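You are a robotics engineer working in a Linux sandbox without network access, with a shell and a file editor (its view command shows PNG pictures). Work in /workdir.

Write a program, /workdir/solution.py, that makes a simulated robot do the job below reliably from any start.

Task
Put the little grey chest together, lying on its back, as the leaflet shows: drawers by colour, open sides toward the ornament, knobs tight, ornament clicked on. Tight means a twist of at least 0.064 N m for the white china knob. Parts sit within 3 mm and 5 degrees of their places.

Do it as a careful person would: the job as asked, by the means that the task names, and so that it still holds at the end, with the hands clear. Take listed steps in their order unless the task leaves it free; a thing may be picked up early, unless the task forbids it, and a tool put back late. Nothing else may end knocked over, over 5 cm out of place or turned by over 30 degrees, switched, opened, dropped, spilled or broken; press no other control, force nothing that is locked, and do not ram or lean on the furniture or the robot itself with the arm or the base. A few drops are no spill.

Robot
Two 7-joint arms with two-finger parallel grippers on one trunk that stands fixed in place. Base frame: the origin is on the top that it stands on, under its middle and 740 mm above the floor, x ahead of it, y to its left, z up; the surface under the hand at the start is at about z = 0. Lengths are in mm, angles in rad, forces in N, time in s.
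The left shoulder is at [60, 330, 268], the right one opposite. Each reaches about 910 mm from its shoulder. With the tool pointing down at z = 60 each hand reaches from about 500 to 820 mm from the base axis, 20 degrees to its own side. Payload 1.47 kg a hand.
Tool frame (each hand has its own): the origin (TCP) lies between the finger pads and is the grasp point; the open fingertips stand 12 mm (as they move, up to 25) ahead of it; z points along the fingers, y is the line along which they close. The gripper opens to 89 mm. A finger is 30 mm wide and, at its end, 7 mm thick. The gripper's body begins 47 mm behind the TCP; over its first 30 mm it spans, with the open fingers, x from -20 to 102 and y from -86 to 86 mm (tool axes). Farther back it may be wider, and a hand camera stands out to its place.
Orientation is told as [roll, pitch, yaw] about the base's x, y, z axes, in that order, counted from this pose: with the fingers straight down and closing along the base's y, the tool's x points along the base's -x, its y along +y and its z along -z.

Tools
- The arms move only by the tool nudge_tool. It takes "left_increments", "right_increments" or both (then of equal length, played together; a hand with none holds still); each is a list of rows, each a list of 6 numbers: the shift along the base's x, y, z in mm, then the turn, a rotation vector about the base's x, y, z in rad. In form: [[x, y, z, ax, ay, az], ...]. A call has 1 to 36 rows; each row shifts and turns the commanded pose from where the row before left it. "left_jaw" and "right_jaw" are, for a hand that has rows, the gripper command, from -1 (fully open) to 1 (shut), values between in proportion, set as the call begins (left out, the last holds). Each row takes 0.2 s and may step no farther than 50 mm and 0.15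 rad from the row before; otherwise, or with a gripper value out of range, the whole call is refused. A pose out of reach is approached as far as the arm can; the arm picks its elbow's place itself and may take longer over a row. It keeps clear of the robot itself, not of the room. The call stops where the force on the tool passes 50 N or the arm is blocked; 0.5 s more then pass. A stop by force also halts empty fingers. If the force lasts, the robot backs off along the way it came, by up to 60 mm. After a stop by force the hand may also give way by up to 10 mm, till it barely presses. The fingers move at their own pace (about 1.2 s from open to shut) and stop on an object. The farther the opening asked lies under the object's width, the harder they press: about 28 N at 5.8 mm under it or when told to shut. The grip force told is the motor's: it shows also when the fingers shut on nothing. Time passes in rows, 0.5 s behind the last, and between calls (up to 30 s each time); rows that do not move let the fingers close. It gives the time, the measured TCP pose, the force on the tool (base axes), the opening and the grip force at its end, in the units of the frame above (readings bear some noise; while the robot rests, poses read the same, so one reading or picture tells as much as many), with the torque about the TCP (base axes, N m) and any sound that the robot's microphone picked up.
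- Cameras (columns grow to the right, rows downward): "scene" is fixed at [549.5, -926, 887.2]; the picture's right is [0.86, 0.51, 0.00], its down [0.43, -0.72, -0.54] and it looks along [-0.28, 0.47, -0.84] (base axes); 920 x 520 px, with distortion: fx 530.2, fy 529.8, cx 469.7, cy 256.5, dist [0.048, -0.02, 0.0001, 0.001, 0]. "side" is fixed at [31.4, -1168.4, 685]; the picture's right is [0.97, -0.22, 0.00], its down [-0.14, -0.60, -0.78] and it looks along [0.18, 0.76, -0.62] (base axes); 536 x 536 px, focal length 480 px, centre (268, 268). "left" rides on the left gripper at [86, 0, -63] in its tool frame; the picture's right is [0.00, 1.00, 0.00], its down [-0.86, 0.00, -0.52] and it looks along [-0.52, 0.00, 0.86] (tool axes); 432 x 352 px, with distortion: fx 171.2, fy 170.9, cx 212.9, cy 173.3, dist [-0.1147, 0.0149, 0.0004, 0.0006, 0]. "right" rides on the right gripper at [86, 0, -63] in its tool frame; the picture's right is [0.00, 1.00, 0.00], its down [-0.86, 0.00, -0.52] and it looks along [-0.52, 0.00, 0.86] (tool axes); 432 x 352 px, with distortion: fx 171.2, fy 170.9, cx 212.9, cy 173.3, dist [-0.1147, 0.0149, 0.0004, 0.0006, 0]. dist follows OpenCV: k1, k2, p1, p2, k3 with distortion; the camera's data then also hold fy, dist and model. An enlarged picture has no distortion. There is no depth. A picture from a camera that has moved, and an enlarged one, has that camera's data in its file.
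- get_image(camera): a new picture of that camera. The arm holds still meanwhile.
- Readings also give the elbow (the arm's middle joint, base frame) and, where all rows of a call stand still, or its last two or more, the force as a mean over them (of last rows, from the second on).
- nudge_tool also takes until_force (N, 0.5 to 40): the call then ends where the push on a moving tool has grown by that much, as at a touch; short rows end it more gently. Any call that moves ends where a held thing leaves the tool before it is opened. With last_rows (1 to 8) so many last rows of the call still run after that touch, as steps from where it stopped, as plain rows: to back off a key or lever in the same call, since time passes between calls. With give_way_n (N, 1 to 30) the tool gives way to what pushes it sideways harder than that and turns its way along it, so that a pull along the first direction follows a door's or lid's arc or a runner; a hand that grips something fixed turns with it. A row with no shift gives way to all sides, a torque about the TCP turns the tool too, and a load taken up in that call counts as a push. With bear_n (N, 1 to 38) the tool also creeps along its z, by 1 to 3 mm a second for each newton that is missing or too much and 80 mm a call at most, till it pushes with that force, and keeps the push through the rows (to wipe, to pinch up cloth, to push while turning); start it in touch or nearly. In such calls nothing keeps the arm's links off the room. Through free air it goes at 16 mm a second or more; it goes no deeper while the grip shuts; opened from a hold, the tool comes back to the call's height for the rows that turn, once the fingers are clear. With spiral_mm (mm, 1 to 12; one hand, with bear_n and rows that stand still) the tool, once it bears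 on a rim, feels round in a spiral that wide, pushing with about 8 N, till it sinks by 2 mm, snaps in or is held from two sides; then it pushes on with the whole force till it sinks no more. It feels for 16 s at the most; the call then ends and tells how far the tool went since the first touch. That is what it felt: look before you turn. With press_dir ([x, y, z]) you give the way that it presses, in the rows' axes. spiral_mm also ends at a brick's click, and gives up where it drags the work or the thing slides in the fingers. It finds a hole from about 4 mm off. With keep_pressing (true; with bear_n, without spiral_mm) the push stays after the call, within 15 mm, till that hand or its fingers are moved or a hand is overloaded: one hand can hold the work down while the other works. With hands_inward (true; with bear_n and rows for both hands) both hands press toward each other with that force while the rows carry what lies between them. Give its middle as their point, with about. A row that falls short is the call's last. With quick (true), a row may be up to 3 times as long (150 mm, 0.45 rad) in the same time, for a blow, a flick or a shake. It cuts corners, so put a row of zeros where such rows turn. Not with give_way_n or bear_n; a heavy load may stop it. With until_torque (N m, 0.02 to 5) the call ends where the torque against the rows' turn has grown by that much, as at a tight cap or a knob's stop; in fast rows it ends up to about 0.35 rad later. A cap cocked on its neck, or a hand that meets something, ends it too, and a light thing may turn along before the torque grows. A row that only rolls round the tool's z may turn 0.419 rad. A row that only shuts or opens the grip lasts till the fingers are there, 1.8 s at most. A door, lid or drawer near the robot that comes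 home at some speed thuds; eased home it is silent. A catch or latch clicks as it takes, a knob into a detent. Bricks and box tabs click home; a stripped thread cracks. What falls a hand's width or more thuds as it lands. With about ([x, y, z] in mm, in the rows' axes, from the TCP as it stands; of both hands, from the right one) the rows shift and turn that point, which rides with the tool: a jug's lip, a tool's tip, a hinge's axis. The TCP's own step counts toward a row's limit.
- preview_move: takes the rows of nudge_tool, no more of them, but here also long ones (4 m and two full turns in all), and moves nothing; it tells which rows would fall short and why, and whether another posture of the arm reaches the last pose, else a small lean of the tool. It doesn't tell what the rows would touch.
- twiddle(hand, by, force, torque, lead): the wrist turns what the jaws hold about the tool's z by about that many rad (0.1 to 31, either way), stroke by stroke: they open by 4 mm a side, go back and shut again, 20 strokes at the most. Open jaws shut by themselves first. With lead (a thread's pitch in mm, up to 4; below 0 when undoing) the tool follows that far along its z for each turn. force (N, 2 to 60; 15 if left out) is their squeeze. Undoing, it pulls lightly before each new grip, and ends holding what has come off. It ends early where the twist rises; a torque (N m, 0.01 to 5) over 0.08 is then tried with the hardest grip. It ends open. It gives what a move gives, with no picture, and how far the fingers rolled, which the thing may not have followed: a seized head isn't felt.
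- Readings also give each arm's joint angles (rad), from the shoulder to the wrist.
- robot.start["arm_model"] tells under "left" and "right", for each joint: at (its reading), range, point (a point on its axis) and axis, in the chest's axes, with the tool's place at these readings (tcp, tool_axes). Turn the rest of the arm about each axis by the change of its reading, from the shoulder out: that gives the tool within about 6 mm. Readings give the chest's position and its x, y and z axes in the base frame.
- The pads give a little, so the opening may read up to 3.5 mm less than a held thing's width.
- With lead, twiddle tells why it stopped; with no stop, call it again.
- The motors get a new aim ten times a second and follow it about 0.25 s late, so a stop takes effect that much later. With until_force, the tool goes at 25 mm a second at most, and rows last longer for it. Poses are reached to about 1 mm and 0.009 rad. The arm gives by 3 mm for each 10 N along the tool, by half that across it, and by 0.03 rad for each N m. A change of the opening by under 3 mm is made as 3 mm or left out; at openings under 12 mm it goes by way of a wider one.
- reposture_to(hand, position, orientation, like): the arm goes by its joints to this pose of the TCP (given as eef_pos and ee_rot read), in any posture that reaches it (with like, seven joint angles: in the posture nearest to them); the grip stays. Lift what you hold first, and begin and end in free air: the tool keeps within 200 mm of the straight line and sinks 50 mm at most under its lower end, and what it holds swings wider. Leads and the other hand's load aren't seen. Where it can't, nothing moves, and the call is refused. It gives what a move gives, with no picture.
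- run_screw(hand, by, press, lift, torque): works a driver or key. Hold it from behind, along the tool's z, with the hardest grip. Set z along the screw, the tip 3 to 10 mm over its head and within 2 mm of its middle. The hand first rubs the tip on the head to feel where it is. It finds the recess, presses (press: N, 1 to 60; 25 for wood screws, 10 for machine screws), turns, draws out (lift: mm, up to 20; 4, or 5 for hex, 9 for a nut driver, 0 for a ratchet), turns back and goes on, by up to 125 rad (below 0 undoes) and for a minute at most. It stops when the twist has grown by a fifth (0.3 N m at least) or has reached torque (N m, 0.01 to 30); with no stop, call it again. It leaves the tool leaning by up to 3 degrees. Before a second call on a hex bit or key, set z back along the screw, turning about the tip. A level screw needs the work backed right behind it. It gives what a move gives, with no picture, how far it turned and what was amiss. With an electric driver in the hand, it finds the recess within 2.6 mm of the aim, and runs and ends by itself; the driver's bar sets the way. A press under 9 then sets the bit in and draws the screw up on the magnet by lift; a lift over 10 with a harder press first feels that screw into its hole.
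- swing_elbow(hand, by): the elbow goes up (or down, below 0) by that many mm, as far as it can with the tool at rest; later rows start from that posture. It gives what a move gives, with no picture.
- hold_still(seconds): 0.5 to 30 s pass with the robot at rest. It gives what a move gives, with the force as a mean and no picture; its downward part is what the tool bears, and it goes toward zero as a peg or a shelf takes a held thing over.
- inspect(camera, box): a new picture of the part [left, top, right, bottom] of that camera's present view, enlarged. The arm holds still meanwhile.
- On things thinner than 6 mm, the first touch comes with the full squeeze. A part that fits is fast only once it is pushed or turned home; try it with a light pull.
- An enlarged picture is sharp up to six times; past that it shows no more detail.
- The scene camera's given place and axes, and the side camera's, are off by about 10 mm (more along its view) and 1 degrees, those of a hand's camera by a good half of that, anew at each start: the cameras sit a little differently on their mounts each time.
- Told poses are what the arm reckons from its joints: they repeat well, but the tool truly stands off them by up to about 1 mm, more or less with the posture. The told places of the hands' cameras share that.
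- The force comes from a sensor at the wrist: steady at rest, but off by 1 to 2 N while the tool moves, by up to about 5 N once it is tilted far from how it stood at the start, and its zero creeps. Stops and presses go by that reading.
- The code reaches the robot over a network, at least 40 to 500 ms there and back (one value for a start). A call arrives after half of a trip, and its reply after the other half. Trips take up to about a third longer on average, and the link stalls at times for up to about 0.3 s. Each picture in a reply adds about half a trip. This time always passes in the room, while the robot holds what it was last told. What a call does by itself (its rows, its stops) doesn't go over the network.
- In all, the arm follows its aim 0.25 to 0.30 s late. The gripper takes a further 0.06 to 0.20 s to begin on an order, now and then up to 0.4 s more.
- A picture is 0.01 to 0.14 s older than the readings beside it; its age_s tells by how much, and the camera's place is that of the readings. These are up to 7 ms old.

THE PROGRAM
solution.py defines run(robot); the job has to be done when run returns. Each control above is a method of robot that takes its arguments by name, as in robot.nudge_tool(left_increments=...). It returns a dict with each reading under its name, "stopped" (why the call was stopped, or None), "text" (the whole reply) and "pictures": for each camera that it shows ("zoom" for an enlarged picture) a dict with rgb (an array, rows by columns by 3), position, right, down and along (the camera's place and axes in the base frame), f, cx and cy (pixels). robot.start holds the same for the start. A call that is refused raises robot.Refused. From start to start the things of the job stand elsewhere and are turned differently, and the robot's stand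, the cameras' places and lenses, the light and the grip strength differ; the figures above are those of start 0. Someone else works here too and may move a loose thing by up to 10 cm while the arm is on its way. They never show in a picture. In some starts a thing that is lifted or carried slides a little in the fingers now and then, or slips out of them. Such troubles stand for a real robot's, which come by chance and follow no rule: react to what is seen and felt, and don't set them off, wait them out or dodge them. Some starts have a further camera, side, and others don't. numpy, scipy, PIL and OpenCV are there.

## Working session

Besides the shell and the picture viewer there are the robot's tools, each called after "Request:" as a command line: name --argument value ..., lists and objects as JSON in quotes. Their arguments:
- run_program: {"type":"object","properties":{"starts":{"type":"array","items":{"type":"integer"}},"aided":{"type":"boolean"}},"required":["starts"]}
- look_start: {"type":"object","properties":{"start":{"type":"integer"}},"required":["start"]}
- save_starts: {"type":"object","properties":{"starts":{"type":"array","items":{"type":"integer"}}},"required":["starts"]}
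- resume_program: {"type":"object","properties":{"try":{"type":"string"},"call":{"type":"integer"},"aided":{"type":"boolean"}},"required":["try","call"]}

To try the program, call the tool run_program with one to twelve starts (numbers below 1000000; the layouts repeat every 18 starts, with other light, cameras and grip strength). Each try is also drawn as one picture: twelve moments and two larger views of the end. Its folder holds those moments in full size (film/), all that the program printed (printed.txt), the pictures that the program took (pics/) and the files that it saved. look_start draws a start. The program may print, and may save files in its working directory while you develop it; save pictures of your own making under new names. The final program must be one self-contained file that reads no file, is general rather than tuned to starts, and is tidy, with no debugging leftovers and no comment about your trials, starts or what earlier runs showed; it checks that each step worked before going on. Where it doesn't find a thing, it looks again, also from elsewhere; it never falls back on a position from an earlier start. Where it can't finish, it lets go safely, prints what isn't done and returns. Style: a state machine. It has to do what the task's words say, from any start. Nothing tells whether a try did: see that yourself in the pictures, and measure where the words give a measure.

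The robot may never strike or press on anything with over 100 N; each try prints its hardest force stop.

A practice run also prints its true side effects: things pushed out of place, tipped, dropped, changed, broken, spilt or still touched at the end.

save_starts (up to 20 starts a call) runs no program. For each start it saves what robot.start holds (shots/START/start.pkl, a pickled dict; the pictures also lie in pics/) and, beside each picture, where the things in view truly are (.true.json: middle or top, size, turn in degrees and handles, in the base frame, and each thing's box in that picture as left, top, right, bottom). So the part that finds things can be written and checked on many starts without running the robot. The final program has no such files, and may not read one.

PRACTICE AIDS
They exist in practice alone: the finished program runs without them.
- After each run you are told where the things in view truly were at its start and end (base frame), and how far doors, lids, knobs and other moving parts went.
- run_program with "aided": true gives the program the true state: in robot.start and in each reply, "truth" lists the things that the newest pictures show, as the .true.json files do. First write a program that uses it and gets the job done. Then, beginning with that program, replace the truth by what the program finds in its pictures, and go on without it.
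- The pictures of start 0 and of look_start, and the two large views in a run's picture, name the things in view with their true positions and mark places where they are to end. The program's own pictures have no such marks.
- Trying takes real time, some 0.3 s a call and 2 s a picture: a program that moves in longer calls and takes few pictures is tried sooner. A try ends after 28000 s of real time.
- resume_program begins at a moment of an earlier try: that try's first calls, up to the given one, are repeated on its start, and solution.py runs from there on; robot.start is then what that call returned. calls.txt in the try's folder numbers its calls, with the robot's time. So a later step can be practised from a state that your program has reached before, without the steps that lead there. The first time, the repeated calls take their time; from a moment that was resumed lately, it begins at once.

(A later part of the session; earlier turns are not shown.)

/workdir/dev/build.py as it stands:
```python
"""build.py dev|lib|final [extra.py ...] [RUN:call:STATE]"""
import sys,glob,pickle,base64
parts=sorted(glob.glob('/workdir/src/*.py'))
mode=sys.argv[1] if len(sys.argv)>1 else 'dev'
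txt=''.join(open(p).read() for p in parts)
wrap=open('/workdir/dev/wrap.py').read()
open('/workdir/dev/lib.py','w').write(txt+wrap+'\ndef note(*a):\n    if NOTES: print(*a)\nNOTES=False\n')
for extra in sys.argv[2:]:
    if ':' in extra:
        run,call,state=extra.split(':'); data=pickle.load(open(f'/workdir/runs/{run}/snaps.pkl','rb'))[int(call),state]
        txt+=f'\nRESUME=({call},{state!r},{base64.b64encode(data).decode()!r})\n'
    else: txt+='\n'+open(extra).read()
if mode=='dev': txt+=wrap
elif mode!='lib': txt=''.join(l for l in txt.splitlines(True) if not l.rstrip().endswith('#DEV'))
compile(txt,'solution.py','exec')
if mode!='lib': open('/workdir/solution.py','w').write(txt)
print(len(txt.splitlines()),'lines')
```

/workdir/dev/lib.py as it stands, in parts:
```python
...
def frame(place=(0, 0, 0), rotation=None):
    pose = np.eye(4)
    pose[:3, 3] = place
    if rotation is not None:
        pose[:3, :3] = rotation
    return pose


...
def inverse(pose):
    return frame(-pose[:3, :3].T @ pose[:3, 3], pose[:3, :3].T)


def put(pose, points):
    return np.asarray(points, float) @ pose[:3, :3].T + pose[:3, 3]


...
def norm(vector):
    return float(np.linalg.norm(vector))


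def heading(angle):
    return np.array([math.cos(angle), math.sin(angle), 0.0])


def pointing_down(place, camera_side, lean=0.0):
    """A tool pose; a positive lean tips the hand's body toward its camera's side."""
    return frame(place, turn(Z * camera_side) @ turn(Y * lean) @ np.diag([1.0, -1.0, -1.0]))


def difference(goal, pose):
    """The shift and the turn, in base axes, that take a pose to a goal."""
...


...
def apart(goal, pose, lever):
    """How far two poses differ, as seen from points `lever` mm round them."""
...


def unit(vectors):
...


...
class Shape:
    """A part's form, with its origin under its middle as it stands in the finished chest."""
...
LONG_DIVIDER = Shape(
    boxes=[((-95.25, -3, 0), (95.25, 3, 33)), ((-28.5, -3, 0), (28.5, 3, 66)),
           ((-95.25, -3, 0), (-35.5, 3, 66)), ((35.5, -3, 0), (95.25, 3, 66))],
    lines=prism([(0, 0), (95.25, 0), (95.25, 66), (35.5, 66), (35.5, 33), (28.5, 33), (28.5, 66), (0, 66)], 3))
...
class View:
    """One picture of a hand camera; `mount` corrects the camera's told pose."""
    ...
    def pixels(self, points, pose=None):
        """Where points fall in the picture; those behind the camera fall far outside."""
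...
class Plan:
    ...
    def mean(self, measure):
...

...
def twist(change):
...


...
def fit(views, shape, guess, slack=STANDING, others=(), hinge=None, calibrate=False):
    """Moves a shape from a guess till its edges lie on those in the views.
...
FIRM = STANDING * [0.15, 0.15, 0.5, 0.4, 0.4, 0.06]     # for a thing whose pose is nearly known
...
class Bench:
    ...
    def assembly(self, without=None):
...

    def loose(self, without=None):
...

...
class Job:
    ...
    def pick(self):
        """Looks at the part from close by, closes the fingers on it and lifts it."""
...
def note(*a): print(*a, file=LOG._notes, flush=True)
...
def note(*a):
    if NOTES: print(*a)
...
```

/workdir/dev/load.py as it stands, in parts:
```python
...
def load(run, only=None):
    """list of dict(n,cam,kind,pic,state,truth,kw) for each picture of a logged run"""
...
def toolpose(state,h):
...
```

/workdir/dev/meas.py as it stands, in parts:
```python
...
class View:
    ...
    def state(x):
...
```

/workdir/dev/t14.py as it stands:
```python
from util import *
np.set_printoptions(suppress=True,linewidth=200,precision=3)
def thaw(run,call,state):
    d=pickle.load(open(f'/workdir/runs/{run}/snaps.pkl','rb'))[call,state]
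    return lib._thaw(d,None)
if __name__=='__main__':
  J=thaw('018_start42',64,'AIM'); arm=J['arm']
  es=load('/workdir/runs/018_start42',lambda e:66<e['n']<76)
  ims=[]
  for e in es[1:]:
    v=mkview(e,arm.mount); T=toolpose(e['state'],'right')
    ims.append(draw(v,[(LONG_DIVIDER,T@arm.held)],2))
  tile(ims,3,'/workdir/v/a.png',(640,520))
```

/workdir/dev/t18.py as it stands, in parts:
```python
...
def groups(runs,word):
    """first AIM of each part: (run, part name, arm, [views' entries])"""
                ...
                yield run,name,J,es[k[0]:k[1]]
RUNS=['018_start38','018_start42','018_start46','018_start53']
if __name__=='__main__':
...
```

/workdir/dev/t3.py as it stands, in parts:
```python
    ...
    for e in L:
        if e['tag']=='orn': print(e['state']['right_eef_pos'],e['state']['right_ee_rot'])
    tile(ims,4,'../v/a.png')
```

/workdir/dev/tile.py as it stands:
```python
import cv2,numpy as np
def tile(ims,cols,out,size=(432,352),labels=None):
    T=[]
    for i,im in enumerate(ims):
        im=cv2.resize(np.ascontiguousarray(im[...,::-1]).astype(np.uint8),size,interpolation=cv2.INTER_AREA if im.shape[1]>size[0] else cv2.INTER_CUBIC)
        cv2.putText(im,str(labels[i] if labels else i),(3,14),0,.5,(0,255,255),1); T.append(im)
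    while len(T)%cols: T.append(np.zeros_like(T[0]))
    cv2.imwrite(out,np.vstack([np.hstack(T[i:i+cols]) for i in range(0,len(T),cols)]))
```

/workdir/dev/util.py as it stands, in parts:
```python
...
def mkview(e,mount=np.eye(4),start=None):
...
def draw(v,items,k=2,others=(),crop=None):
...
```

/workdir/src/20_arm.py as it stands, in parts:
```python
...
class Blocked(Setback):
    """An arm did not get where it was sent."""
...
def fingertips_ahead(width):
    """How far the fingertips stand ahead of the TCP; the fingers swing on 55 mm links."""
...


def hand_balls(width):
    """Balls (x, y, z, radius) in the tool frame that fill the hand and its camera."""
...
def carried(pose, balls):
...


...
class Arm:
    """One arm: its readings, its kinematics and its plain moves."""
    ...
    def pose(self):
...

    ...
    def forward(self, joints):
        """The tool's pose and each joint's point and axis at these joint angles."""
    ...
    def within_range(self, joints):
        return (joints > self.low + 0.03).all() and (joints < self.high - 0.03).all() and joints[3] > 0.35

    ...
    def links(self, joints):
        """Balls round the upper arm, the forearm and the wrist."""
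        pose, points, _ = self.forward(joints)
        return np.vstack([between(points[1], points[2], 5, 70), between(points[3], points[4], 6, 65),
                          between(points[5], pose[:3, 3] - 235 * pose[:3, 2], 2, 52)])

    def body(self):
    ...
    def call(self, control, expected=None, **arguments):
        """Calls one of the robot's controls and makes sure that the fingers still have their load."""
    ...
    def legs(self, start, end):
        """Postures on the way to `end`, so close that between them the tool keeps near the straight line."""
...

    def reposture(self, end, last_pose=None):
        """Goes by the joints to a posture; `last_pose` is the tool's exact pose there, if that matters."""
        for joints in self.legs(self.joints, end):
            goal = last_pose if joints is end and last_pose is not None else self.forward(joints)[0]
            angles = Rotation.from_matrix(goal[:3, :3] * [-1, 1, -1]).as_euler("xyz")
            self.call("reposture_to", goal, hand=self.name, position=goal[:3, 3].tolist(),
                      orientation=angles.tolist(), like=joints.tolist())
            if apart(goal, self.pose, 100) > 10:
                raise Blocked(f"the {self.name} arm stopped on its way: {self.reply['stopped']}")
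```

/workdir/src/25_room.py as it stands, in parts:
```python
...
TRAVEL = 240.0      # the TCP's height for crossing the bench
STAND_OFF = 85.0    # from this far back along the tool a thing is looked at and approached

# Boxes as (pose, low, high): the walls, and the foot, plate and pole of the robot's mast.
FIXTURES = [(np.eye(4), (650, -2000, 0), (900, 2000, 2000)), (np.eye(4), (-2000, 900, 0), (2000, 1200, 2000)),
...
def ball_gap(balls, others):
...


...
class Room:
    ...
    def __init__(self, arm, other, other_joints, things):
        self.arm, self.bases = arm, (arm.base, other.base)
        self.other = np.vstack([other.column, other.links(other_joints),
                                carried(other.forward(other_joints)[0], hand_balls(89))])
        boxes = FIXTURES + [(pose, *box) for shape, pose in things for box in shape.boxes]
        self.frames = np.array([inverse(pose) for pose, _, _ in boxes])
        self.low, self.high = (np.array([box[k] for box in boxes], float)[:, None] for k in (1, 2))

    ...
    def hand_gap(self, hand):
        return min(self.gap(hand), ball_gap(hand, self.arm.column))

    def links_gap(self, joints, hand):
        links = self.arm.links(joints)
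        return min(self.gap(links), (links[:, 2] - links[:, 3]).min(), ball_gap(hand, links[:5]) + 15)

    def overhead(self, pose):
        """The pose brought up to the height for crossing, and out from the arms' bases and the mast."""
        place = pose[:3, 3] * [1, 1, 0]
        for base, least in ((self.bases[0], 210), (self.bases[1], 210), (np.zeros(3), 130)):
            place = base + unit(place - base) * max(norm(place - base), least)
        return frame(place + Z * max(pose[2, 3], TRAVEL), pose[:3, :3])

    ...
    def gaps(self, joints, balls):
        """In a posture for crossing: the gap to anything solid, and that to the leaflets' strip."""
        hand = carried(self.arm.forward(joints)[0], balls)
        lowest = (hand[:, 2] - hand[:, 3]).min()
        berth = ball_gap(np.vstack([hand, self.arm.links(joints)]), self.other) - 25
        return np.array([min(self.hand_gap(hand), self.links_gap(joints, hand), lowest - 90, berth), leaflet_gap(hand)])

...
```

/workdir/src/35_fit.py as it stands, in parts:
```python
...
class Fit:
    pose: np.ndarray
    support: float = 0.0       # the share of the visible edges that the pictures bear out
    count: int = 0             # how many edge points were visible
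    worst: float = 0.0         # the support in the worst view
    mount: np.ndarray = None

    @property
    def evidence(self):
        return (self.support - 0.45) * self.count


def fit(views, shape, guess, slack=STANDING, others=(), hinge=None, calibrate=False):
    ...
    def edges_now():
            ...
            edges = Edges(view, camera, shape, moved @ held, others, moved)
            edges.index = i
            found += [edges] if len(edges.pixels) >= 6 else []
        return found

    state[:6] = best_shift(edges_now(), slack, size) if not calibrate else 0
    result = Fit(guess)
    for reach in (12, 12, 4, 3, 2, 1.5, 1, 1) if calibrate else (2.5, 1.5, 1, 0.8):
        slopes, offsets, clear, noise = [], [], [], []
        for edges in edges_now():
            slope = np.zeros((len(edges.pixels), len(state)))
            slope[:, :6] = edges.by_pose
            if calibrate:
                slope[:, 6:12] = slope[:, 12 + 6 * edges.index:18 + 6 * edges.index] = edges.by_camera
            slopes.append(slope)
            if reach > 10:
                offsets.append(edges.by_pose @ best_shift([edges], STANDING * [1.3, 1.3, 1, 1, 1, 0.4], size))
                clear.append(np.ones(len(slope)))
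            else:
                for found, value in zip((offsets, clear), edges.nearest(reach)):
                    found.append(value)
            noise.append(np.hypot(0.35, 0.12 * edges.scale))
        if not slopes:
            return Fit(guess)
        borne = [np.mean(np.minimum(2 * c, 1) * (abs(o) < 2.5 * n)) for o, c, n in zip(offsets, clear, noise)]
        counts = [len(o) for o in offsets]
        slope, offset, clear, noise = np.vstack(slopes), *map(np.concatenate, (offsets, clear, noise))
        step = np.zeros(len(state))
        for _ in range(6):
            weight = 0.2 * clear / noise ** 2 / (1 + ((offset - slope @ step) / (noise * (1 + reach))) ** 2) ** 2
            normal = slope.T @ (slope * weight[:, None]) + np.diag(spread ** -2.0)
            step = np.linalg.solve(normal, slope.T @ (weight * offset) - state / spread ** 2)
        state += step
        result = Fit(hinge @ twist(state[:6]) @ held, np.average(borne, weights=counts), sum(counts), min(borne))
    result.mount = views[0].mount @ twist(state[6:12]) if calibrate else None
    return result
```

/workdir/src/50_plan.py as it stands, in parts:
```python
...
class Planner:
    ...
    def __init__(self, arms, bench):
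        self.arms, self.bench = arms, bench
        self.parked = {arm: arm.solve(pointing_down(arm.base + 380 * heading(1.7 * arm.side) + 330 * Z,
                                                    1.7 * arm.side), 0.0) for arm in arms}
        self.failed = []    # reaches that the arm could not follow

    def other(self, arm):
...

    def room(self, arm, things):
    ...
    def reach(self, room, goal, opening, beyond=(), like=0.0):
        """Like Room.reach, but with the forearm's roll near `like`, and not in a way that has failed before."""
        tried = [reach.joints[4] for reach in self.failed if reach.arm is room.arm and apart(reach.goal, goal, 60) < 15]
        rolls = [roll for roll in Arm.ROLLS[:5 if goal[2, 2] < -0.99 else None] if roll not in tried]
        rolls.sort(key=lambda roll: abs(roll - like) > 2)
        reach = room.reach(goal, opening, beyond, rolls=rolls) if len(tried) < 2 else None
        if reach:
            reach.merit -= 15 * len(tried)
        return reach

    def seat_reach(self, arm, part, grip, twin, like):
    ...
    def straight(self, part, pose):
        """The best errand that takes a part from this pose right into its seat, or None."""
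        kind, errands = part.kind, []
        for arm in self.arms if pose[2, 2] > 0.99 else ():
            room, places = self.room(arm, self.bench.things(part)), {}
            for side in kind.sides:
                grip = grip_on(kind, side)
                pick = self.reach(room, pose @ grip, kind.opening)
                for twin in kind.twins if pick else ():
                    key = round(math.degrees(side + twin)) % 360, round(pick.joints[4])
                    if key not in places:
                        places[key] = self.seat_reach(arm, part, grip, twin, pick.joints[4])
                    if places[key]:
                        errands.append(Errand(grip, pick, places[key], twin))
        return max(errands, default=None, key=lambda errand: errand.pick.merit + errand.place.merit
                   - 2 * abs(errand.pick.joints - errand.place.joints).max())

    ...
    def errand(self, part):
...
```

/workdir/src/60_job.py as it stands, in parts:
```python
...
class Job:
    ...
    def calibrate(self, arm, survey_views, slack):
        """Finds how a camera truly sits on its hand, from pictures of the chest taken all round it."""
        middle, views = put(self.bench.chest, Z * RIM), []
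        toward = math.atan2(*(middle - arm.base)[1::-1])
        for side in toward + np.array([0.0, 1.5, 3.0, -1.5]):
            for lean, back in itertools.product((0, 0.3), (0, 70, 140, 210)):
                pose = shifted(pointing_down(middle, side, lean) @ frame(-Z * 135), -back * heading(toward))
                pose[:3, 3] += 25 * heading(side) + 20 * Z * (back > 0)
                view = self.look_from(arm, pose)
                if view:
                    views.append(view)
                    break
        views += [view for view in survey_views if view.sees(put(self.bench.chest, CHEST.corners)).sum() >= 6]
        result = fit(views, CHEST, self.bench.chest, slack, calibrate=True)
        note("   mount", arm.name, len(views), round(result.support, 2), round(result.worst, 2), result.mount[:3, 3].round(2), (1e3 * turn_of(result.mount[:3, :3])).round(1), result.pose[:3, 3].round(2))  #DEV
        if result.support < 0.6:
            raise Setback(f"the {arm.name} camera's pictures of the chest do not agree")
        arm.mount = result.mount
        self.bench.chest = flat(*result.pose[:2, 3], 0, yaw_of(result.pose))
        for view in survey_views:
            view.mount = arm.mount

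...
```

View /workdir/v/a.png

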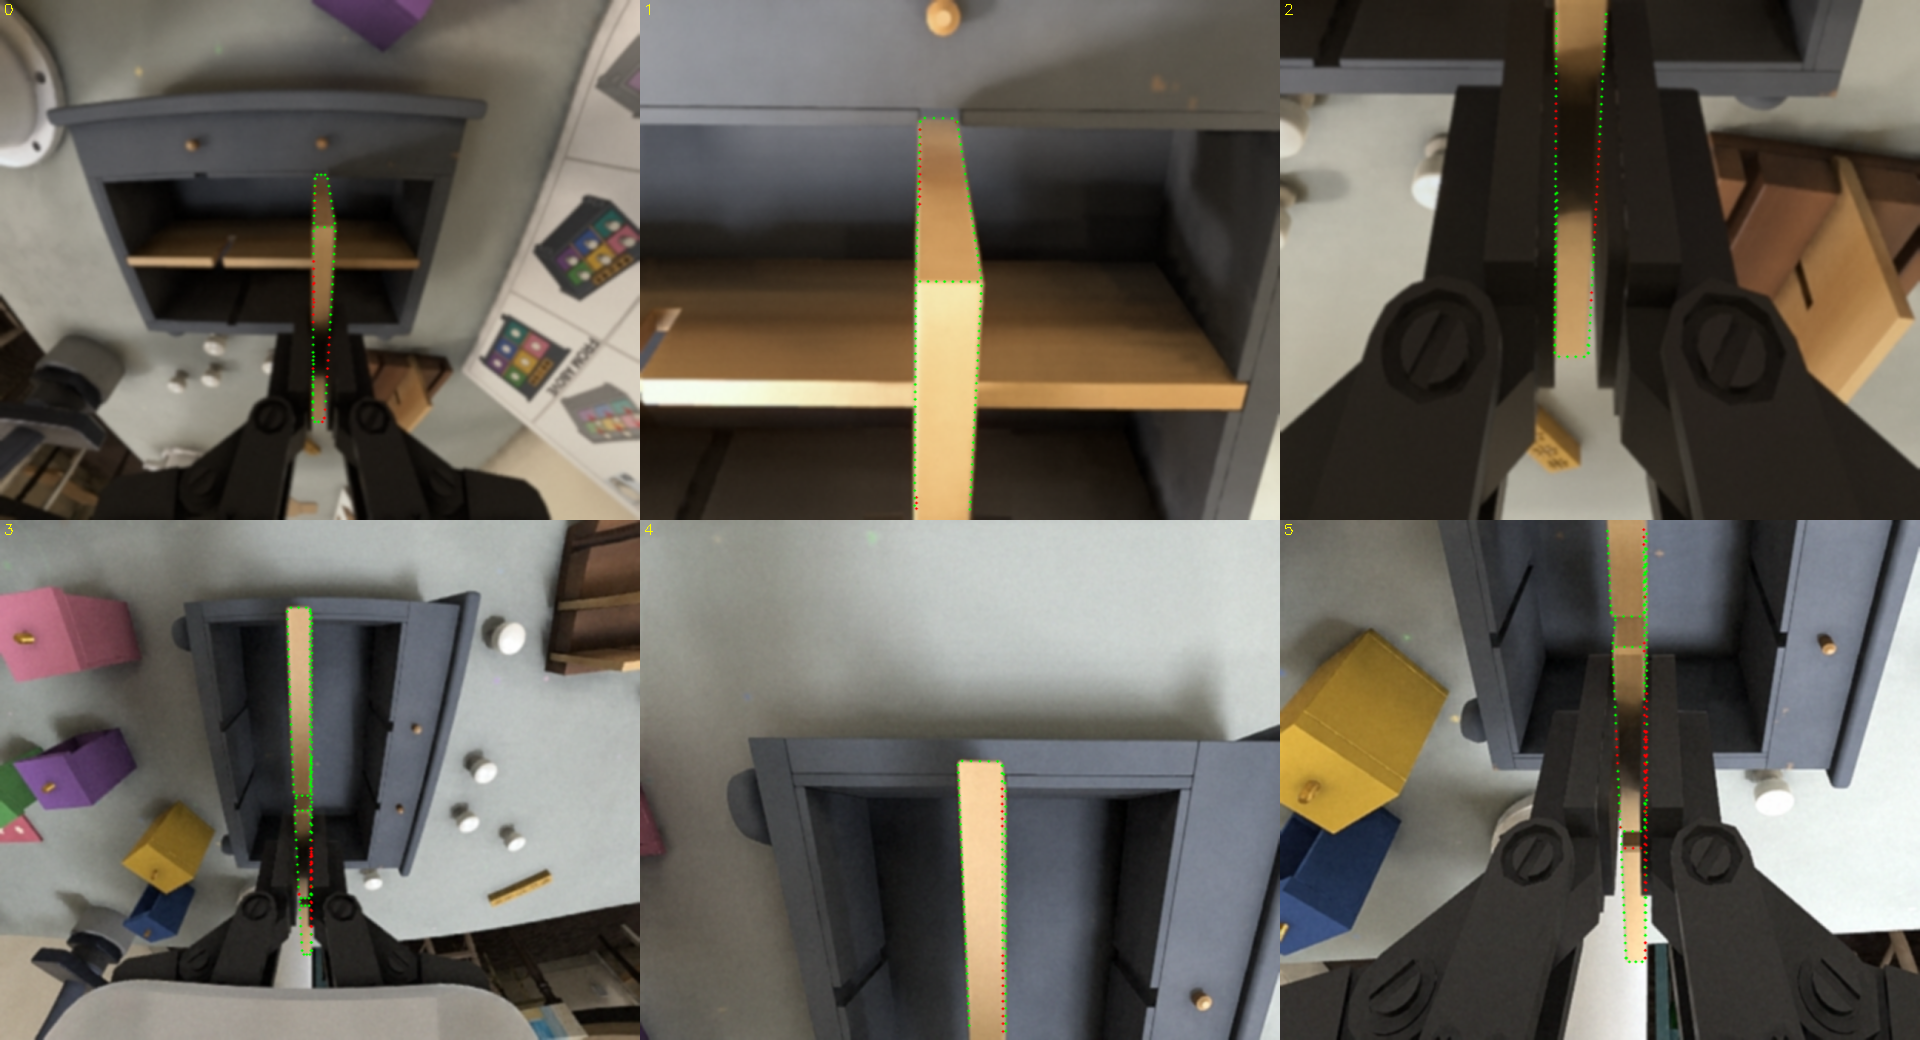

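```bash
cd /workdir/dev; cat > t19.py <<'EOF'
from t18 import *
K=np.array([1,1,1,1e3,1e3,1e3])
G=list(groups(RUNS,'divider'))
for d in (0,.15,.3,.45):
  R=[]
  for run,name,J,es in G:
    arm=J['arm']; part=J['part']; T=toolpose(es[0]['state'],arm.name); hinge=T@frame(Z*(fingertips_ahead(6)-6))
    V=[mkview(e,arm.mount) for e in es]; s0=part.kind.shape; L=s0.lines.copy(); m=abs(L[...,0])>50; L[...,0]+=d*np.sign(L[...,0])*m
    sh=Shape(s0.boxes,L)
    f=fit(V,sh,T@arm.held,np.array([2.1,2.1,.1,.001,.002,.004]),hinge=hinge)
    g=fit(V,sh,f.pose,np.array([2.1,.5,4,.001,.04,.004]),hinge=hinge)
    R.append(np.r_[difference(inverse(T)@g.pose,inverse(T)@f.pose)*K,f.support,g.support])
  R=np.array(R); lg=np.array(['long' in g[1] for g in G])
  print(d,'long',R[lg].mean(0),R[lg].std(0)[[0,2,4]],'short',R[~lg].mean(0),R[~lg].std(0)[[0,2,4]])
EOF
OMP_NUM_THREADS=1 python t19.py
```

```text
0 long [-0.4  -0.02 -0.55  0.01 -9.41 -0.01  0.84  0.86] [0.19 0.53 1.56] short [-0.26 -0.04 -0.76  0.53 -7.26  0.18  0.84  0.86] [0.25 0.34 2.95]
0.15 long [-0.7  -0.02 -0.38 -0.02 -9.93 -0.04  0.85  0.86] [0.34 0.52 1.58] short [-0.2  -0.03 -0.66  0.53 -6.18  0.18  0.84  0.85] [0.33 0.31 3.29]
0.3 long [ -0.78  -0.02  -0.25  -0.02 -10.17  -0.05   0.85   0.86] [0.45 0.54 1.64] short [-0.11 -0.03 -0.78  0.54 -5.54  0.09  0.85  0.86] [0.43 0.7  4.08]
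0.45 long [ -0.84  -0.02  -0.13  -0.05 -10.4   -0.09   0.85   0.86] [0.5  0.56 1.54] short [-0.04 -0.03 -0.52  0.52 -3.75  0.08  0.85  0.86] [0.6  0.34 4.58]
```

```bash
cd /workdir/dev; cat > t19.py <<'EOF'
from t18 import *
K=np.array([1,1,1,1e3,1e3,1e3])
for run,name,J,es in groups(RUNS,'divider'):
    arm=J['arm']; part=J['part']; T=toolpose(es[0]['state'],arm.name); hinge=T@frame(Z*(fingertips_ahead(6)-6)); B=J['bench']
    V=[mkview(e,arm.mount) for e in es]; sh=part.kind.shape
    f=fit(V,sh,T@arm.held,np.array([2.1,2.1,.1,.001,.002,.004]),hinge=hinge)
    g=fit(V,sh,f.pose,np.array([2.1,.5,4,.001,.04,.004]),hinge=hinge)
    c=fit(V,B.assembly(part),B.chest,FIRM,[(sh,g.pose)]+B.loose(part))
    c2=fit(V,B.assembly(part),c.pose,np.array([1.9,1.9,1.9,.015,.015,.015]),[(sh,g.pose)]+B.loose(part))
    top=frame(Z*71)
    print(run[-2:],name[:6],'div',difference(inverse(T)@g.pose,arm.held)*K,'chest',difference(inverse(T)@c.pose@top,inverse(T)@B.chest@top)*K,difference(inverse(T)@c2.pose@top,inverse(T)@B.chest@top)*K,'%.2f %.2f'%(c.support,c2.support))
EOF
OMP_NUM_THREADS=1 python t19.py
```

```text
38 long d div [ 1.88 -0.3  -0.88  0.31 -9.3  -0.14] chest [ 0.43  0.52 -0.37  0.29 -2.06 -0.94] [ 0.46  0.5  -0.4  -0.46 -3.77 -0.78] 0.93 0.93
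38 right  div [ -1.23   1.25  -0.49   0.66 -10.44  -1.1 ] chest [-0.28  0.53 -0.62 -1.32 -2.25 -1.39] [-0.27  0.19 -0.6  -5.48 -5.21 -3.14] 0.85 0.83
38 left s div [-1.1   1.41 -0.65  1.09 -7.71 -2.35] chest [ 0.    0.07 -0.37  2.05 -2.38 -0.95] [-0.02  0.14 -0.31  4.33 -3.64  0.11] 0.90 0.90
42 long d div [ -2.23   1.7    0.34   0.11 -11.2    2.18] chest [ 0.43  0.29 -0.24 -0.92 -2.58 -1.86] [ 0.47  0.3  -0.26 -1.02 -5.05 -2.26] 0.91 0.91
46 long d div [ -1.     0.07  -1.09  -0.01 -10.43   3.87] chest [-0.85  0.41 -0.88 -0.28  1.86 -2.04] [-0.87  0.44 -0.87  1.    3.69 -2.19] 0.94 0.94
46 right  div [ 1.61  0.04 -1.34  1.09 -7.47  2.33] chest [ 0.51  0.85 -0.22  0.4  -0.77 -2.39] [ 0.51  0.88 -0.21  0.85 -1.12 -2.29] 0.93 0.93
46 left s div [ 0.95 -0.21 -1.07  1.08 -8.89  3.08] chest [-0.02  0.62 -0.46  3.33 -1.15 -1.17] [-0.    0.78 -0.49  6.68 -2.04  0.09] 0.88 0.88
53 long d div [ 0.96 -1.11 -0.69  0.24 -6.96  0.13] chest [-0.07  0.03 -0.87 -0.41 -0.47 -1.11] [-0.06 -0.03 -0.9  -2.45 -1.51 -0.94] 0.92 0.92
53 right  div [-0.4   1.08 -0.59  1.82 -9.69 -4.41] chest [-0.08  0.08 -0.24 -2.06 -3.44 -0.97] [-0.11 -0.03 -0.14 -4.89 -4.32 -2.56] 0.88 0.87
53 left s div [ 0.18  0.98 -0.45  1.2  -1.71 -4.95] chest [-0.05  0.05 -0.56 -0.42 -4.04  0.26] [-0.07  0.05 -0.51 -0.74 -5.41  0.11] 0.93 0.93
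```

```bash
cd /workdir/dev; cat > t19.py <<'EOF'
from t18 import *
from t14 import thaw
K=np.array([1,1,1,1e3,1e3,1e3])
J=thaw('018_start42',64,'AIM'); arm=J['arm']; sh=LONG_DIVIDER
ims=[]
for a,b in ((81,81),(83,85),(92,92),(94,96),(104,106)):
    es=load('/workdir/runs/018_start42',lambda e:a<=e['n']<=b)
    T=toolpose(es[0]['state'],arm.name); hinge=T@frame(Z*(fingertips_ahead(6)-6)); V=[mkview(e,arm.mount) for e in es]
    base=T@frame((-2.2,1.7,0))@arm.held; R=[]; t=time.time()
    for p in np.arange(-.5,.51,.1):
        g=fit(V,sh,hinge@twist(np.r_[0,0,0,0,p,0])@inverse(hinge)@base,np.array([2.1,.5,4,.001,.04,.004]),hinge=hinge)
        R.append((g.support,p,g))
    print(a,'tool pitch',es[0]['state']['right_ee_rot'][1],' '.join('%.2f'%r[0] for r in R),'t%.1f'%(time.time()-t))
    g=max(R,key=lambda r:r[0])[2]; print('   ',difference(inverse(T)@g.pose,arm.held)*K,'tilt deg',np.degrees(np.arccos(g.pose[2,2])).round(1), put(g.pose,sh.corners)[:,2].min().round(1))
    if a in(92,94): ims+=[draw(v,[(sh,g.pose)],2) for v in V]
tile(ims,4,'/workdir/v/a.png',(480,390))
EOF
OMP_NUM_THREADS=1 python t19.py
```

```text
81 tool pitch 0.004 0.60 0.63 0.68 0.68 0.77 0.76 0.63 0.64 0.61 0.63 0.58 t0.4
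    [ -5.409   1.687  -0.658   0.098 -69.227   0.88 ] tilt deg 3.8 67.8
83 tool pitch 0.023 0.57 0.57 0.64 0.66 0.74 0.78 0.63 0.72 0.62 0.64 0.62 t1.0
    [-1.619  1.597  2.538  0.193 -3.216  3.966] tilt deg 1.2 70.0
92 tool pitch 0.07 0.77 0.73 0.74 0.69 0.64 0.60 0.60 0.57 0.56 0.54 0.51 t0.4
    [ -25.114    1.571  -11.637    0.424 -478.443    0.832] tilt deg 23.4 41.2
94 tool pitch 0.119 0.78 0.75 0.74 0.68 0.64 0.61 0.61 0.60 0.58 0.52 0.53 t1.1
    [ -24.501    1.708  -12.158    1.284 -477.631    1.197] tilt deg 20.6 54.9
104 tool pitch 0.325 0.70 0.75 0.73 0.66 0.67 0.65 0.60 0.60 0.56 0.55 0.57 t1.1
    [ -22.334    1.682   -1.911    1.294 -376.798    3.547] tilt deg 3.0 70.1
```

View /workdir/v/a.png

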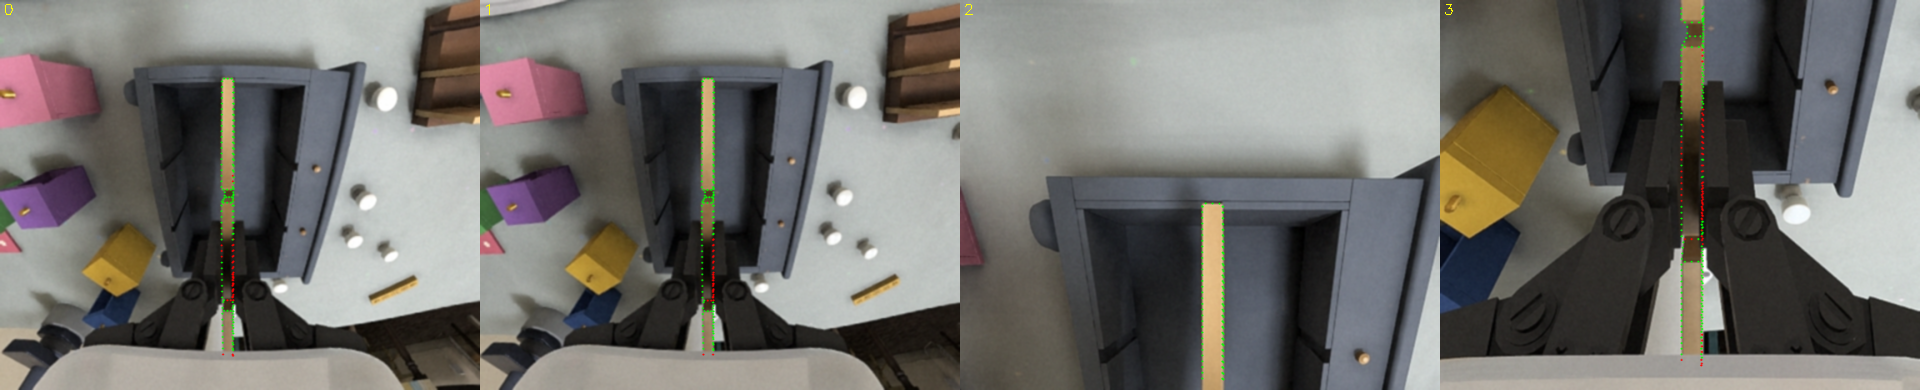

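```bash
cd /workdir && python - <<'EOF'
p='src/35_fit.py'; s=open(p).read()
s=s.replace('''        slopes, offsets, clear, noise = [], [], [], []
        for edges in edges_now():''','''        slopes, offsets, clear, noise, all_edges = [], [], [], [], edges_now()
        for edges in all_edges:''')
s=s.replace('''        borne = [np.mean(np.minimum(2 * c, 1) * (abs(o) < 2.5 * n)) for o, c, n in zip(offsets, clear, noise)]
        counts = [len(o) for o in offsets]
        slope, offset, clear, noise = np.vstack(slopes), *map(np.concatenate, (offsets, clear, noise))
''','''        slope, offset, clear, noise = np.vstack(slopes), *map(np.concatenate, (offsets, clear, noise))
        borne = np.minimum(2 * clear, 1) * (abs(offset) < 2.5 * noise)
        upright = np.concatenate([abs(edges.across[:, 0]) > 0.7 for edges in all_edges])
        support = np.average(borne, weights=np.where(upright, (~upright).sum(), upright.sum()) + 3)
''')
s=s.replace("result = Fit(hinge @ twist(state[:6]) @ held, np.average(borne, weights=counts), sum(counts), min(borne))","result = Fit(hinge @ twist(state[:6]) @ held, support, len(borne))")
s=s.replace('''    support: float = 0.0       # the share of the visible edges that the pictures bear out
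    count: int = 0             # how many edge points were visible
    worst: float = 0.0         # the support in the worst view
''','''    support: float = 0.0       # the share of the visible edges, upright and level alike, that the pictures bear out
    count: int = 0             # how many edge points were visible
''')
open(p,'w').write(s)
p='src/60_job.py'; s=open(p).read()
s=s.replace(" round(result.worst, 2),","")
open(p,'w').write(s)
EOF
python dev/build.py lib; cd dev; OMP_NUM_THREADS=1 python t19.py
```

```text
1497 lines
81 tool pitch 0.004 0.53 0.57 0.61 0.61 0.86 0.86 0.63 0.63 0.55 0.59 0.52 t0.4
    [ -5.409   1.687  -0.658   0.098 -69.227   0.88 ] tilt deg 3.8 67.8
83 tool pitch 0.023 0.51 0.49 0.60 0.68 0.84 0.79 0.64 0.69 0.57 0.60 0.54 t1.1
    [ -5.485   1.6    -0.389  -0.441 -69.267   2.502] tilt deg 2.7 70.3
92 tool pitch 0.07 0.82 0.70 0.72 0.68 0.63 0.61 0.64 0.62 0.53 0.48 0.39 t0.4
    [ -25.114    1.571  -11.637    0.424 -478.443    0.832] tilt deg 23.4 41.2
94 tool pitch 0.119 0.83 0.75 0.75 0.68 0.63 0.58 0.61 0.65 0.57 0.41 0.42 t1.0
    [ -24.501    1.708  -12.158    1.284 -477.631    1.197] tilt deg 20.6 54.9
104 tool pitch 0.325 0.67 0.73 0.66 0.63 0.68 0.60 0.60 0.60 0.53 0.50 0.55 t1.1
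    [ -22.334    1.682   -1.911    1.294 -376.798    3.547] tilt deg 3.0 70.1
```

```bash
cd /workdir/dev; cat > t20.py <<'EOF'
from util import *
ims=[]
for s in range(18):
    st=pickle.load(open(f'/workdir/shots/{s}/start.pkl','rb')); p=st['pictures']['scene']
    v=View(p,np.eye(4),np.array([[0,0,-900,1.]])); im=np.asarray(p['rgb']).copy()
    for y in (-703,703):
        a,b=v.pixels(np.array([[-273,y,0],[-273,y,330.]])).astype(int); cv2.line(im,tuple(map(int,a)),tuple(map(int,b)),(255,0,0),3)
    ims.append(im)
tile(ims,4,'/workdir/v/a.png',(480,271))
EOF
OMP_NUM_THREADS=1 python t20.py
```

```text
(no output)
```

View /workdir/v/a.png

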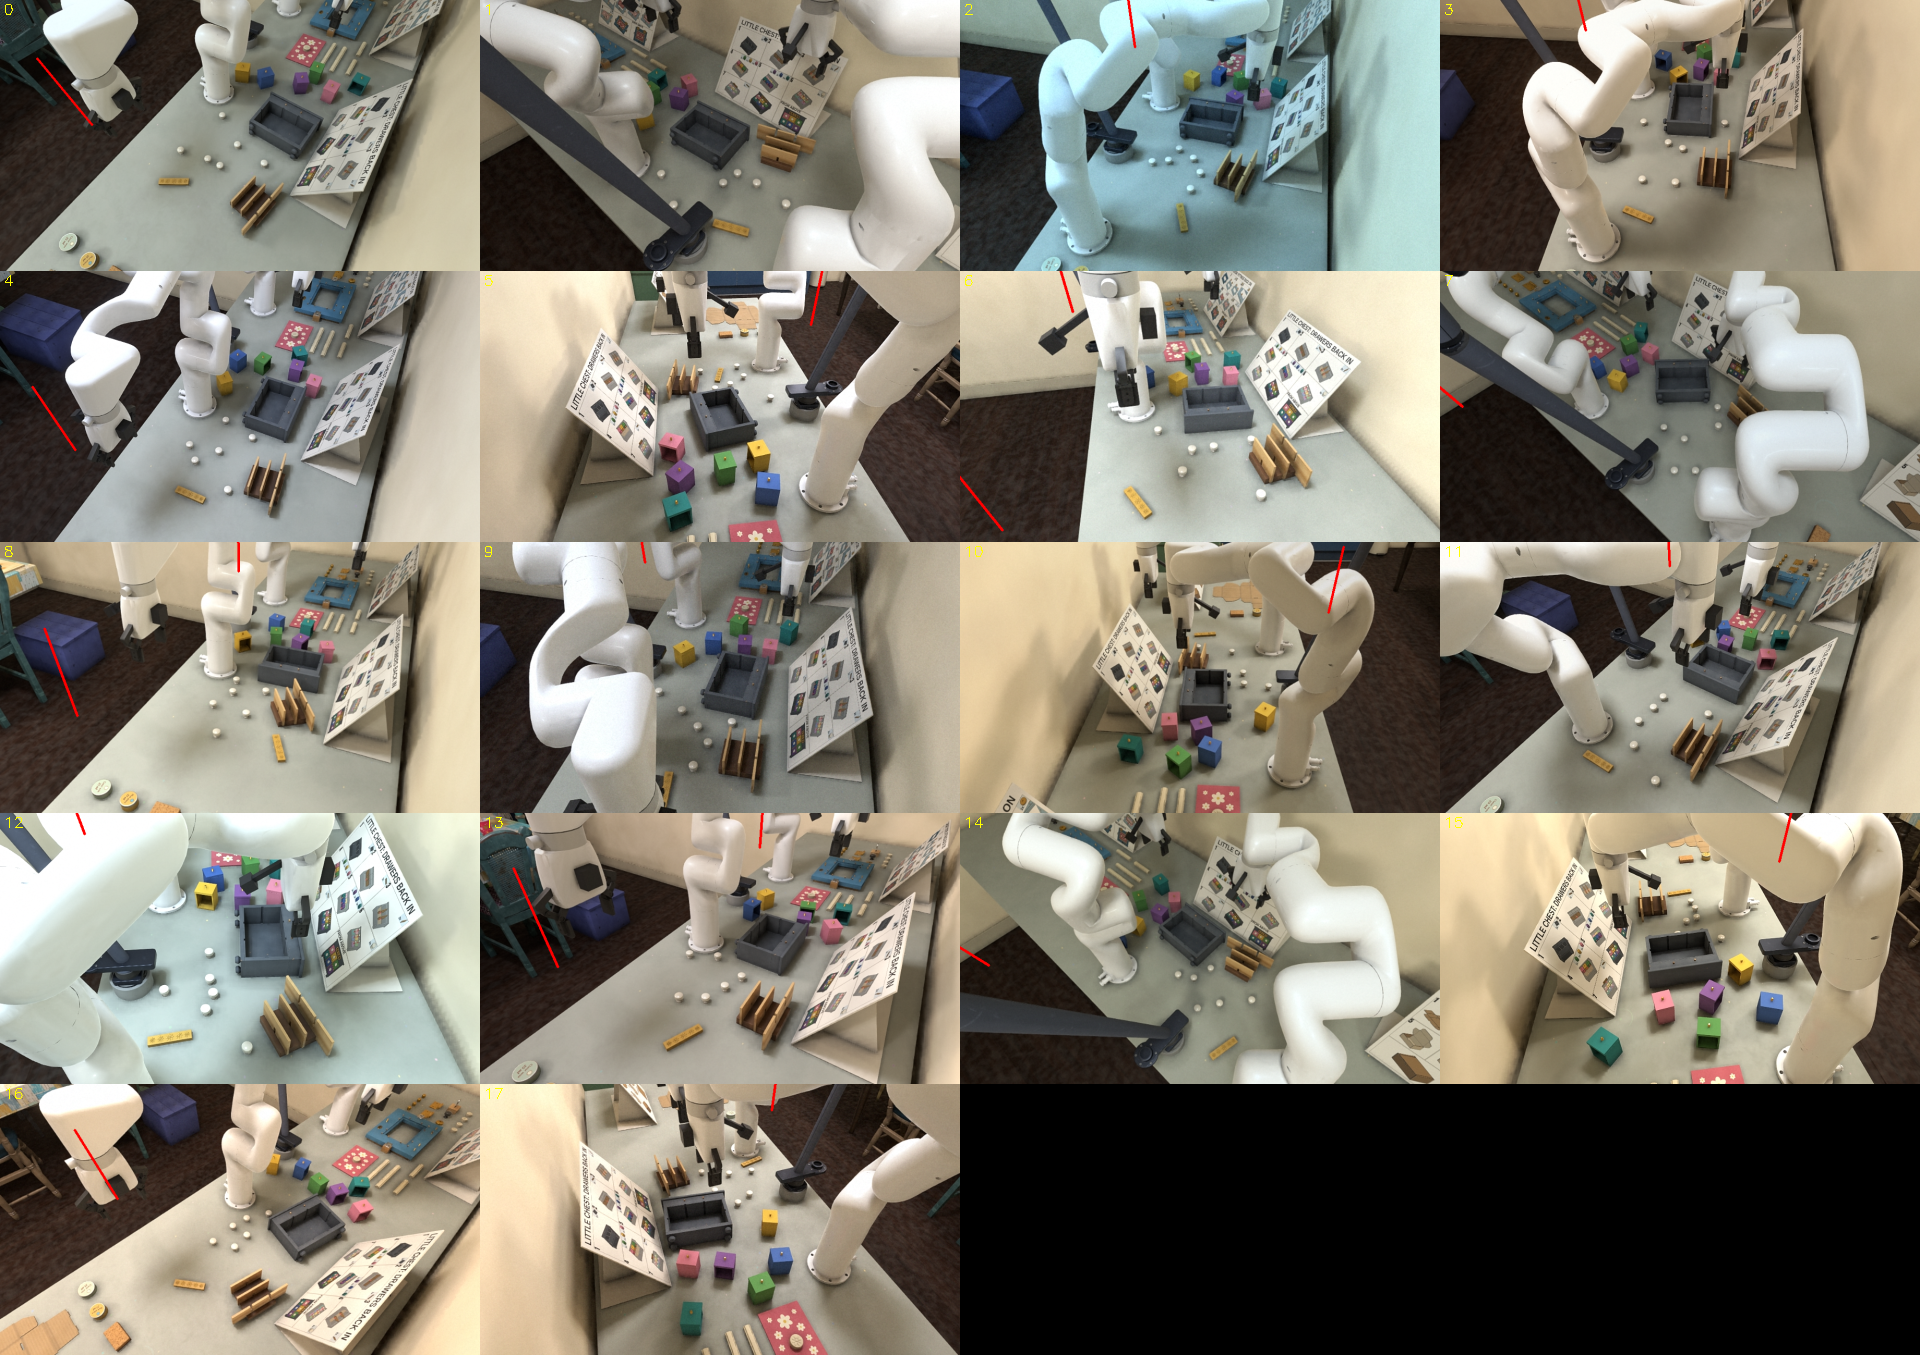

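```bash
cd /workdir && python - <<'EOF'
def sub(p,*pairs):
    s=open(p).read()
    for a,b in zip(pairs[::2],pairs[1::2]):
        assert s.count(a)==1,(p,a,s.count(a)); s=s.replace(a,b)
    open(p,'w').write(s)
open('dev/ed.py','w').write('''def sub(p,*pairs):
    p='/workdir/src/'+p; s=open(p).read()
    for a,b in zip(pairs[::2],pairs[1::2]):
        assert s.count(a)==1,(p,a,s.count(a)); s=s.replace(a,b)
    open(p,'w').write(s)
def between(p,a,b,new):
    p='/workdir/src/'+p; s=open(p).read(); i=s.index(a); j=s.index(b,i) if b else len(s)
    open(p,'w').write(s[:i]+new+s[j:])
''')
sub('src/20_arm.py',
'''        return (joints > self.low + 0.03).all() and (joints < self.high - 0.03).all() and joints[3] > 0.35''',
'''        return (joints > self.low + 0.03).all() and (joints < self.high - 0.03).all() and 0.35 < joints[3] < 3.02''',
'''        """Balls round the upper arm, the forearm and the wrist."""
        pose, points, _ = self.forward(joints)
        return np.vstack([between(points[1], points[2], 5, 70), between(points[3], points[4], 6, 65),
                          between(points[5], pose[:3, 3] - 235 * pose[:3, 2], 2, 52)])
''','''        """Nine balls round the shoulder and the upper arm, then those round the forearm and the wrist."""
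        pose, points, axes = self.forward(joints)
        up = 70 * unit(points[2] - points[1])
        return np.vstack([between(cheek, cheek + up, 2, 68) for cheek in points[1] + np.outer((-40, 40), axes[1])]
                         + [between(points[1], points[2], 5, 70), between(points[3], points[4], 6, 65),
                            between(points[5], pose[:3, 3] - 235 * pose[:3, 2], 2, 52)])
''')
from dev.ed import between
between('20_arm.py','    def reposture(',None,'''    def reposture(self, end, last_pose=None, halvings=3):
        """Goes by the joints to a posture; `last_pose` is the tool's exact pose there, if that matters."""
        for joints in self.legs(self.joints, end):
            goal = last_pose if joints is end and last_pose is not None else self.forward(joints)[0]
            angles = Rotation.from_matrix(goal[:3, :3] * [-1, 1, -1]).as_euler("xyz")
            try:
                self.call("reposture_to", goal, hand=self.name, position=goal[:3, 3].tolist(),
                          orientation=angles.tolist(), like=joints.tolist())
            except self.robot.Refused:
                note("   refused", halvings, self.joints.round(2), joints.round(2))  #DEV
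                if not halvings:
                    raise
                self.reposture((self.joints + joints) / 2, None, halvings - 1)
                self.reposture(joints, goal, halvings - 1)
            if apart(goal, self.pose, 100) > 10:
                raise Blocked(f"the {self.name} arm stopped on its way: {self.reply['stopped']}")
''')
sub('src/25_room.py',
'''        self.other = np.vstack([other.column, other.links(other_joints),
                                carried(other.forward(other_joints)[0], hand_balls(89))])
''','''        self.other = np.vstack([other.column + [0, 0, 0, 23], other.links(other_joints),
                                carried(other.forward(other_joints)[0], hand_balls(89))]) + [0, 0, 0, BERTH]
''',
'''ball_gap(hand, self.arm.column))''','''ball_gap(hand, self.arm.column) - 23 - BERTH)''',
'''ball_gap(hand, links[:5]) + 15)''','''ball_gap(hand, links[:9]) - BERTH)''',
'''(self.bases[1], 210)''','''(self.bases[1], 240)''',
'''looked at and approached
''','''looked at and approached
BERTH = 12.0        # what the robot keeps between its own parts
''',
''', self.other) - 25''',''', self.other) - 2 * BERTH''')
sub('src/50_plan.py',
'''pointing_down(arm.base + 380 * heading(1.7 * arm.side) + 330 * Z,
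                                                    1.7 * arm.side), 0.0)''','''pointing_down(arm.base + 500 * heading(2.3 * arm.side) + 330 * Z,
                                                    2.3 * arm.side), 0.0)''',
'''        tried = [reach.joints[4] for reach in self.failed if reach.arm is room.arm and apart(reach.goal, goal, 60) < 15]
        rolls = [roll for roll in Arm.ROLLS[:5 if goal[2, 2] < -0.99 else None] if roll not in tried]
        rolls.sort(key=lambda roll: abs(roll - like) > 2)
        reach = room.reach(goal, opening, beyond, rolls=rolls) if len(tried) < 2 else None
        if reach:
            reach.merit -= 15 * len(tried)
        return reach
''','''        nearby = [old for old in self.failed if old.arm is room.arm and apart(old.goal, goal, 0) < 25
                  and norm(old.goal[:3, 2] - goal[:3, 2]) < 0.2]
        rolls = [roll for roll in Arm.ROLLS[:5 if goal[2, 2] < -0.99 else None]
                 if sum(1 + (apart(old.goal, goal, 100) < 40) for old in nearby if abs(old.joints[4] - roll) < 1) < 2]
        reach = room.reach(goal, opening, beyond, rolls=sorted(rolls, key=lambda roll: abs(roll - like) > 2))
        if reach:
            reach.merit -= 15 * len(nearby)
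        return reach
''',
'''                   - 2 * abs(errand.pick.joints - errand.place.joints).max())''',
'''                   - abs(errand.pick.joints - errand.place.joints) @ [1, 1, 1, 1, 8, 1, 1])''')
EOF
python dev/build.py lib; cd dev; (OMP_NUM_THREADS=1 python t10.py 0 > /tmp/a0 2>&1 & OMP_NUM_THREADS=1 python t10.py 1 > /tmp/a1 2>&1; wait); cat /tmp/a0 /tmp/a1
```

```text
1508 lines
18 (371,-373) r20/28 r20/28 r28/28 r21/28 l13/28v[102,-209 l0.30]>r28/28 r28/28 r28/28 r15*/15* r-6/28v r28/28 r28/28 r28/28[141,-430 l0.55]>r28/28 r28/28 r28/28 r28/28 r28/28  t8
20 (289,209) r20/28 r20/28 r28/28 l28/28 l28/28[140,471 l0.30]>r28/28 l24/15*vv l28/28 l28/28 l3/15*v l28/28 l28/28 r28/28 l28/28v l28/28 r28/28 l28/28v  t8
22 (322,-251) r20/28 r20/28 r28/28 r28/28 r23/28[112,-217 l0.55]>r28/28 l10/28v[429,-93 l0.30]>r28/28 r8/26' l28/28vv l28/28 r28/28 r23/28[185,-365 l0.80]>r28/28 r15*/15* r26'/26' r15*/15* r28/28 r28/28  t10
24 (320,-399) r20/28 r20/28 r28/28 r28/15*v l22/28v[221,-240 l0.00]>r28/28 r28/28 r28/15* l24/28v[106,-172 l0.00]>r28/28 r17/28 r28/15* r28/28 r28/28 r28/15* r28/28 r28/28[120,-463 l0.55]>r28/28 r28/28  t9
26 (323,-245) r20/28 r20/28 r28/28 l28/28v l9/25v r27/28 l28/28v r28/28 r28/28 r10/28[152,-386 l0.55]>l28/28v r28/28 r28/28[166,-452 l0.55]>r28/28 r28/26' r15*/15* r15*/15* r28/28v  t12
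28 (310,32) r20/28 r20/28 r28/28 l28/28 r28/28 l26/28v l28/28 r20/28v l-3/28v r28/25[89,-46 l0.30]>r28/28 l28/28v l28/28 l28/28 r28/28 r15*/15*v r28/28  t10
30 (349,101) r20/28 r20/28 r28/28 l28/28 [NONE yellow drawer [191. 298.]] l28/28 l28/28 l21/23X[213,380 l0.80]>l28/28X l28/28 r28/28 l26/28v r24/28[81,-40 l0.80]>l28/28v l28/28 l28/28 l28/28 l19/28  t14
32 (328,219) r20/28v l20/28v l28/28 l28/28 l15*/15* l26/28v l21/28 l22/28[125,417 l0.55]>r28/28 l28/28 l28/28 l28/28 l22/28 r28/28v l28/28v l28/28 l28/28  t8
34 (358,-274) r20/28 r20/28 r28/28 r13/28 l28/25vv r28/28 r25/28 r28/28 r28/28 r9*/28v[161,-391 l0.30]>r28/28 r14*/15* r15*/15* r28/28[152,-453 l0.55]>r28/28 r15*/15* [NONE teal drawer's knob [ 202. -313.]] r28/28  t11
19 (289,203) r19/28 r20/28 r28/28 l28/28 l15*/15* l24/28v l28/28 l15*/15* l28/15*v l28/28 l28/28 l15*/15* l20/28 r15'/28[92,220 l0.30]>r28/28 r28/28 r16/28  t10
21 (270,201) r20/28 r20/28 r28/28 l28/28 l25/28[219,373 l0.55]>r28/28 l28/28v l28/28 l28/28[141,478 l0.30]>r28/28 l28/15*v l28/28 l25/28 l28/28 l28/28 r27/28 r28/28v r28/28[158,-236 l0.80]>l28/28v  t10
23 (289,28) r20/28 r20/28 r28/28 l28/28 r28/28v l23/28v l28/28 l27/25[215,329 l0.80]>l28/28 l28/28 l18/28 l28/28 l28/28 l28/28 r28/28 l27/22v[194,-319 l0.30]>r28/28 l28/28v  t11
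25 (355,123) r20/28 r20/28 r28/28 l25/28 l28/28[192,323 l0.80]>l28/28 l28/28 l15*/28v l28/28[179,441 l0.55]>l28/28 l27/28 l28/28 l28/28 l28/28 l28/28 l28/28 l28/28 l25/28  t9
27 (310,-23) r20/28 r20/28 r28/28 r27/28 r12/28 l28/28v r28/28v r28/28 l28/28 l28/28 r15*/15* l28/28v l28/28 l27/28 l28/28 r15*/15*X  t10
29 (320,86) r20/28 r20/28 r28/28 l28/28 r20/28 l27/28v l21/28 r8/28v l24/28v r28/28 l28/28v l28/28 r28/28 l17/28v l28/28[223,-323 l0.30]>l28/28 r24/28[159,-414 l0.55]>r28/28  t14
31 (263,-243) r20/15*v r20/15*v r28/26' l28/18v r28/28 l28/28v l14/21 l28/28v l28/28 r15*/15* r28/28 r15*/15* r11/28[149,-386 l0.55]>l28/18v [NONE blue drawer's knob [  62. -426.]] r28/28 r28/28  t7
33 (307,-65) r21/28 r20/28 r28/28 r28/28 l28/28v l28/28 r28/28 r23/28 l1/28v r11*/28 l21/28v l28/28 l28/28[217,-331 l0.30]>r28/28v l28/28v l28/28 r15*/15*  t13
35 (389,50) r20/28 r20/28 r28/28 l15*/28vv r28/28 l23/28v l28/28 l13/23[203,284 l0.80]>l28/28 l17/28 l28/28 r28/28 l28/28v l28/28 l28/28 l28/28 [NONE ornament [  68. -234.]]  t9
```

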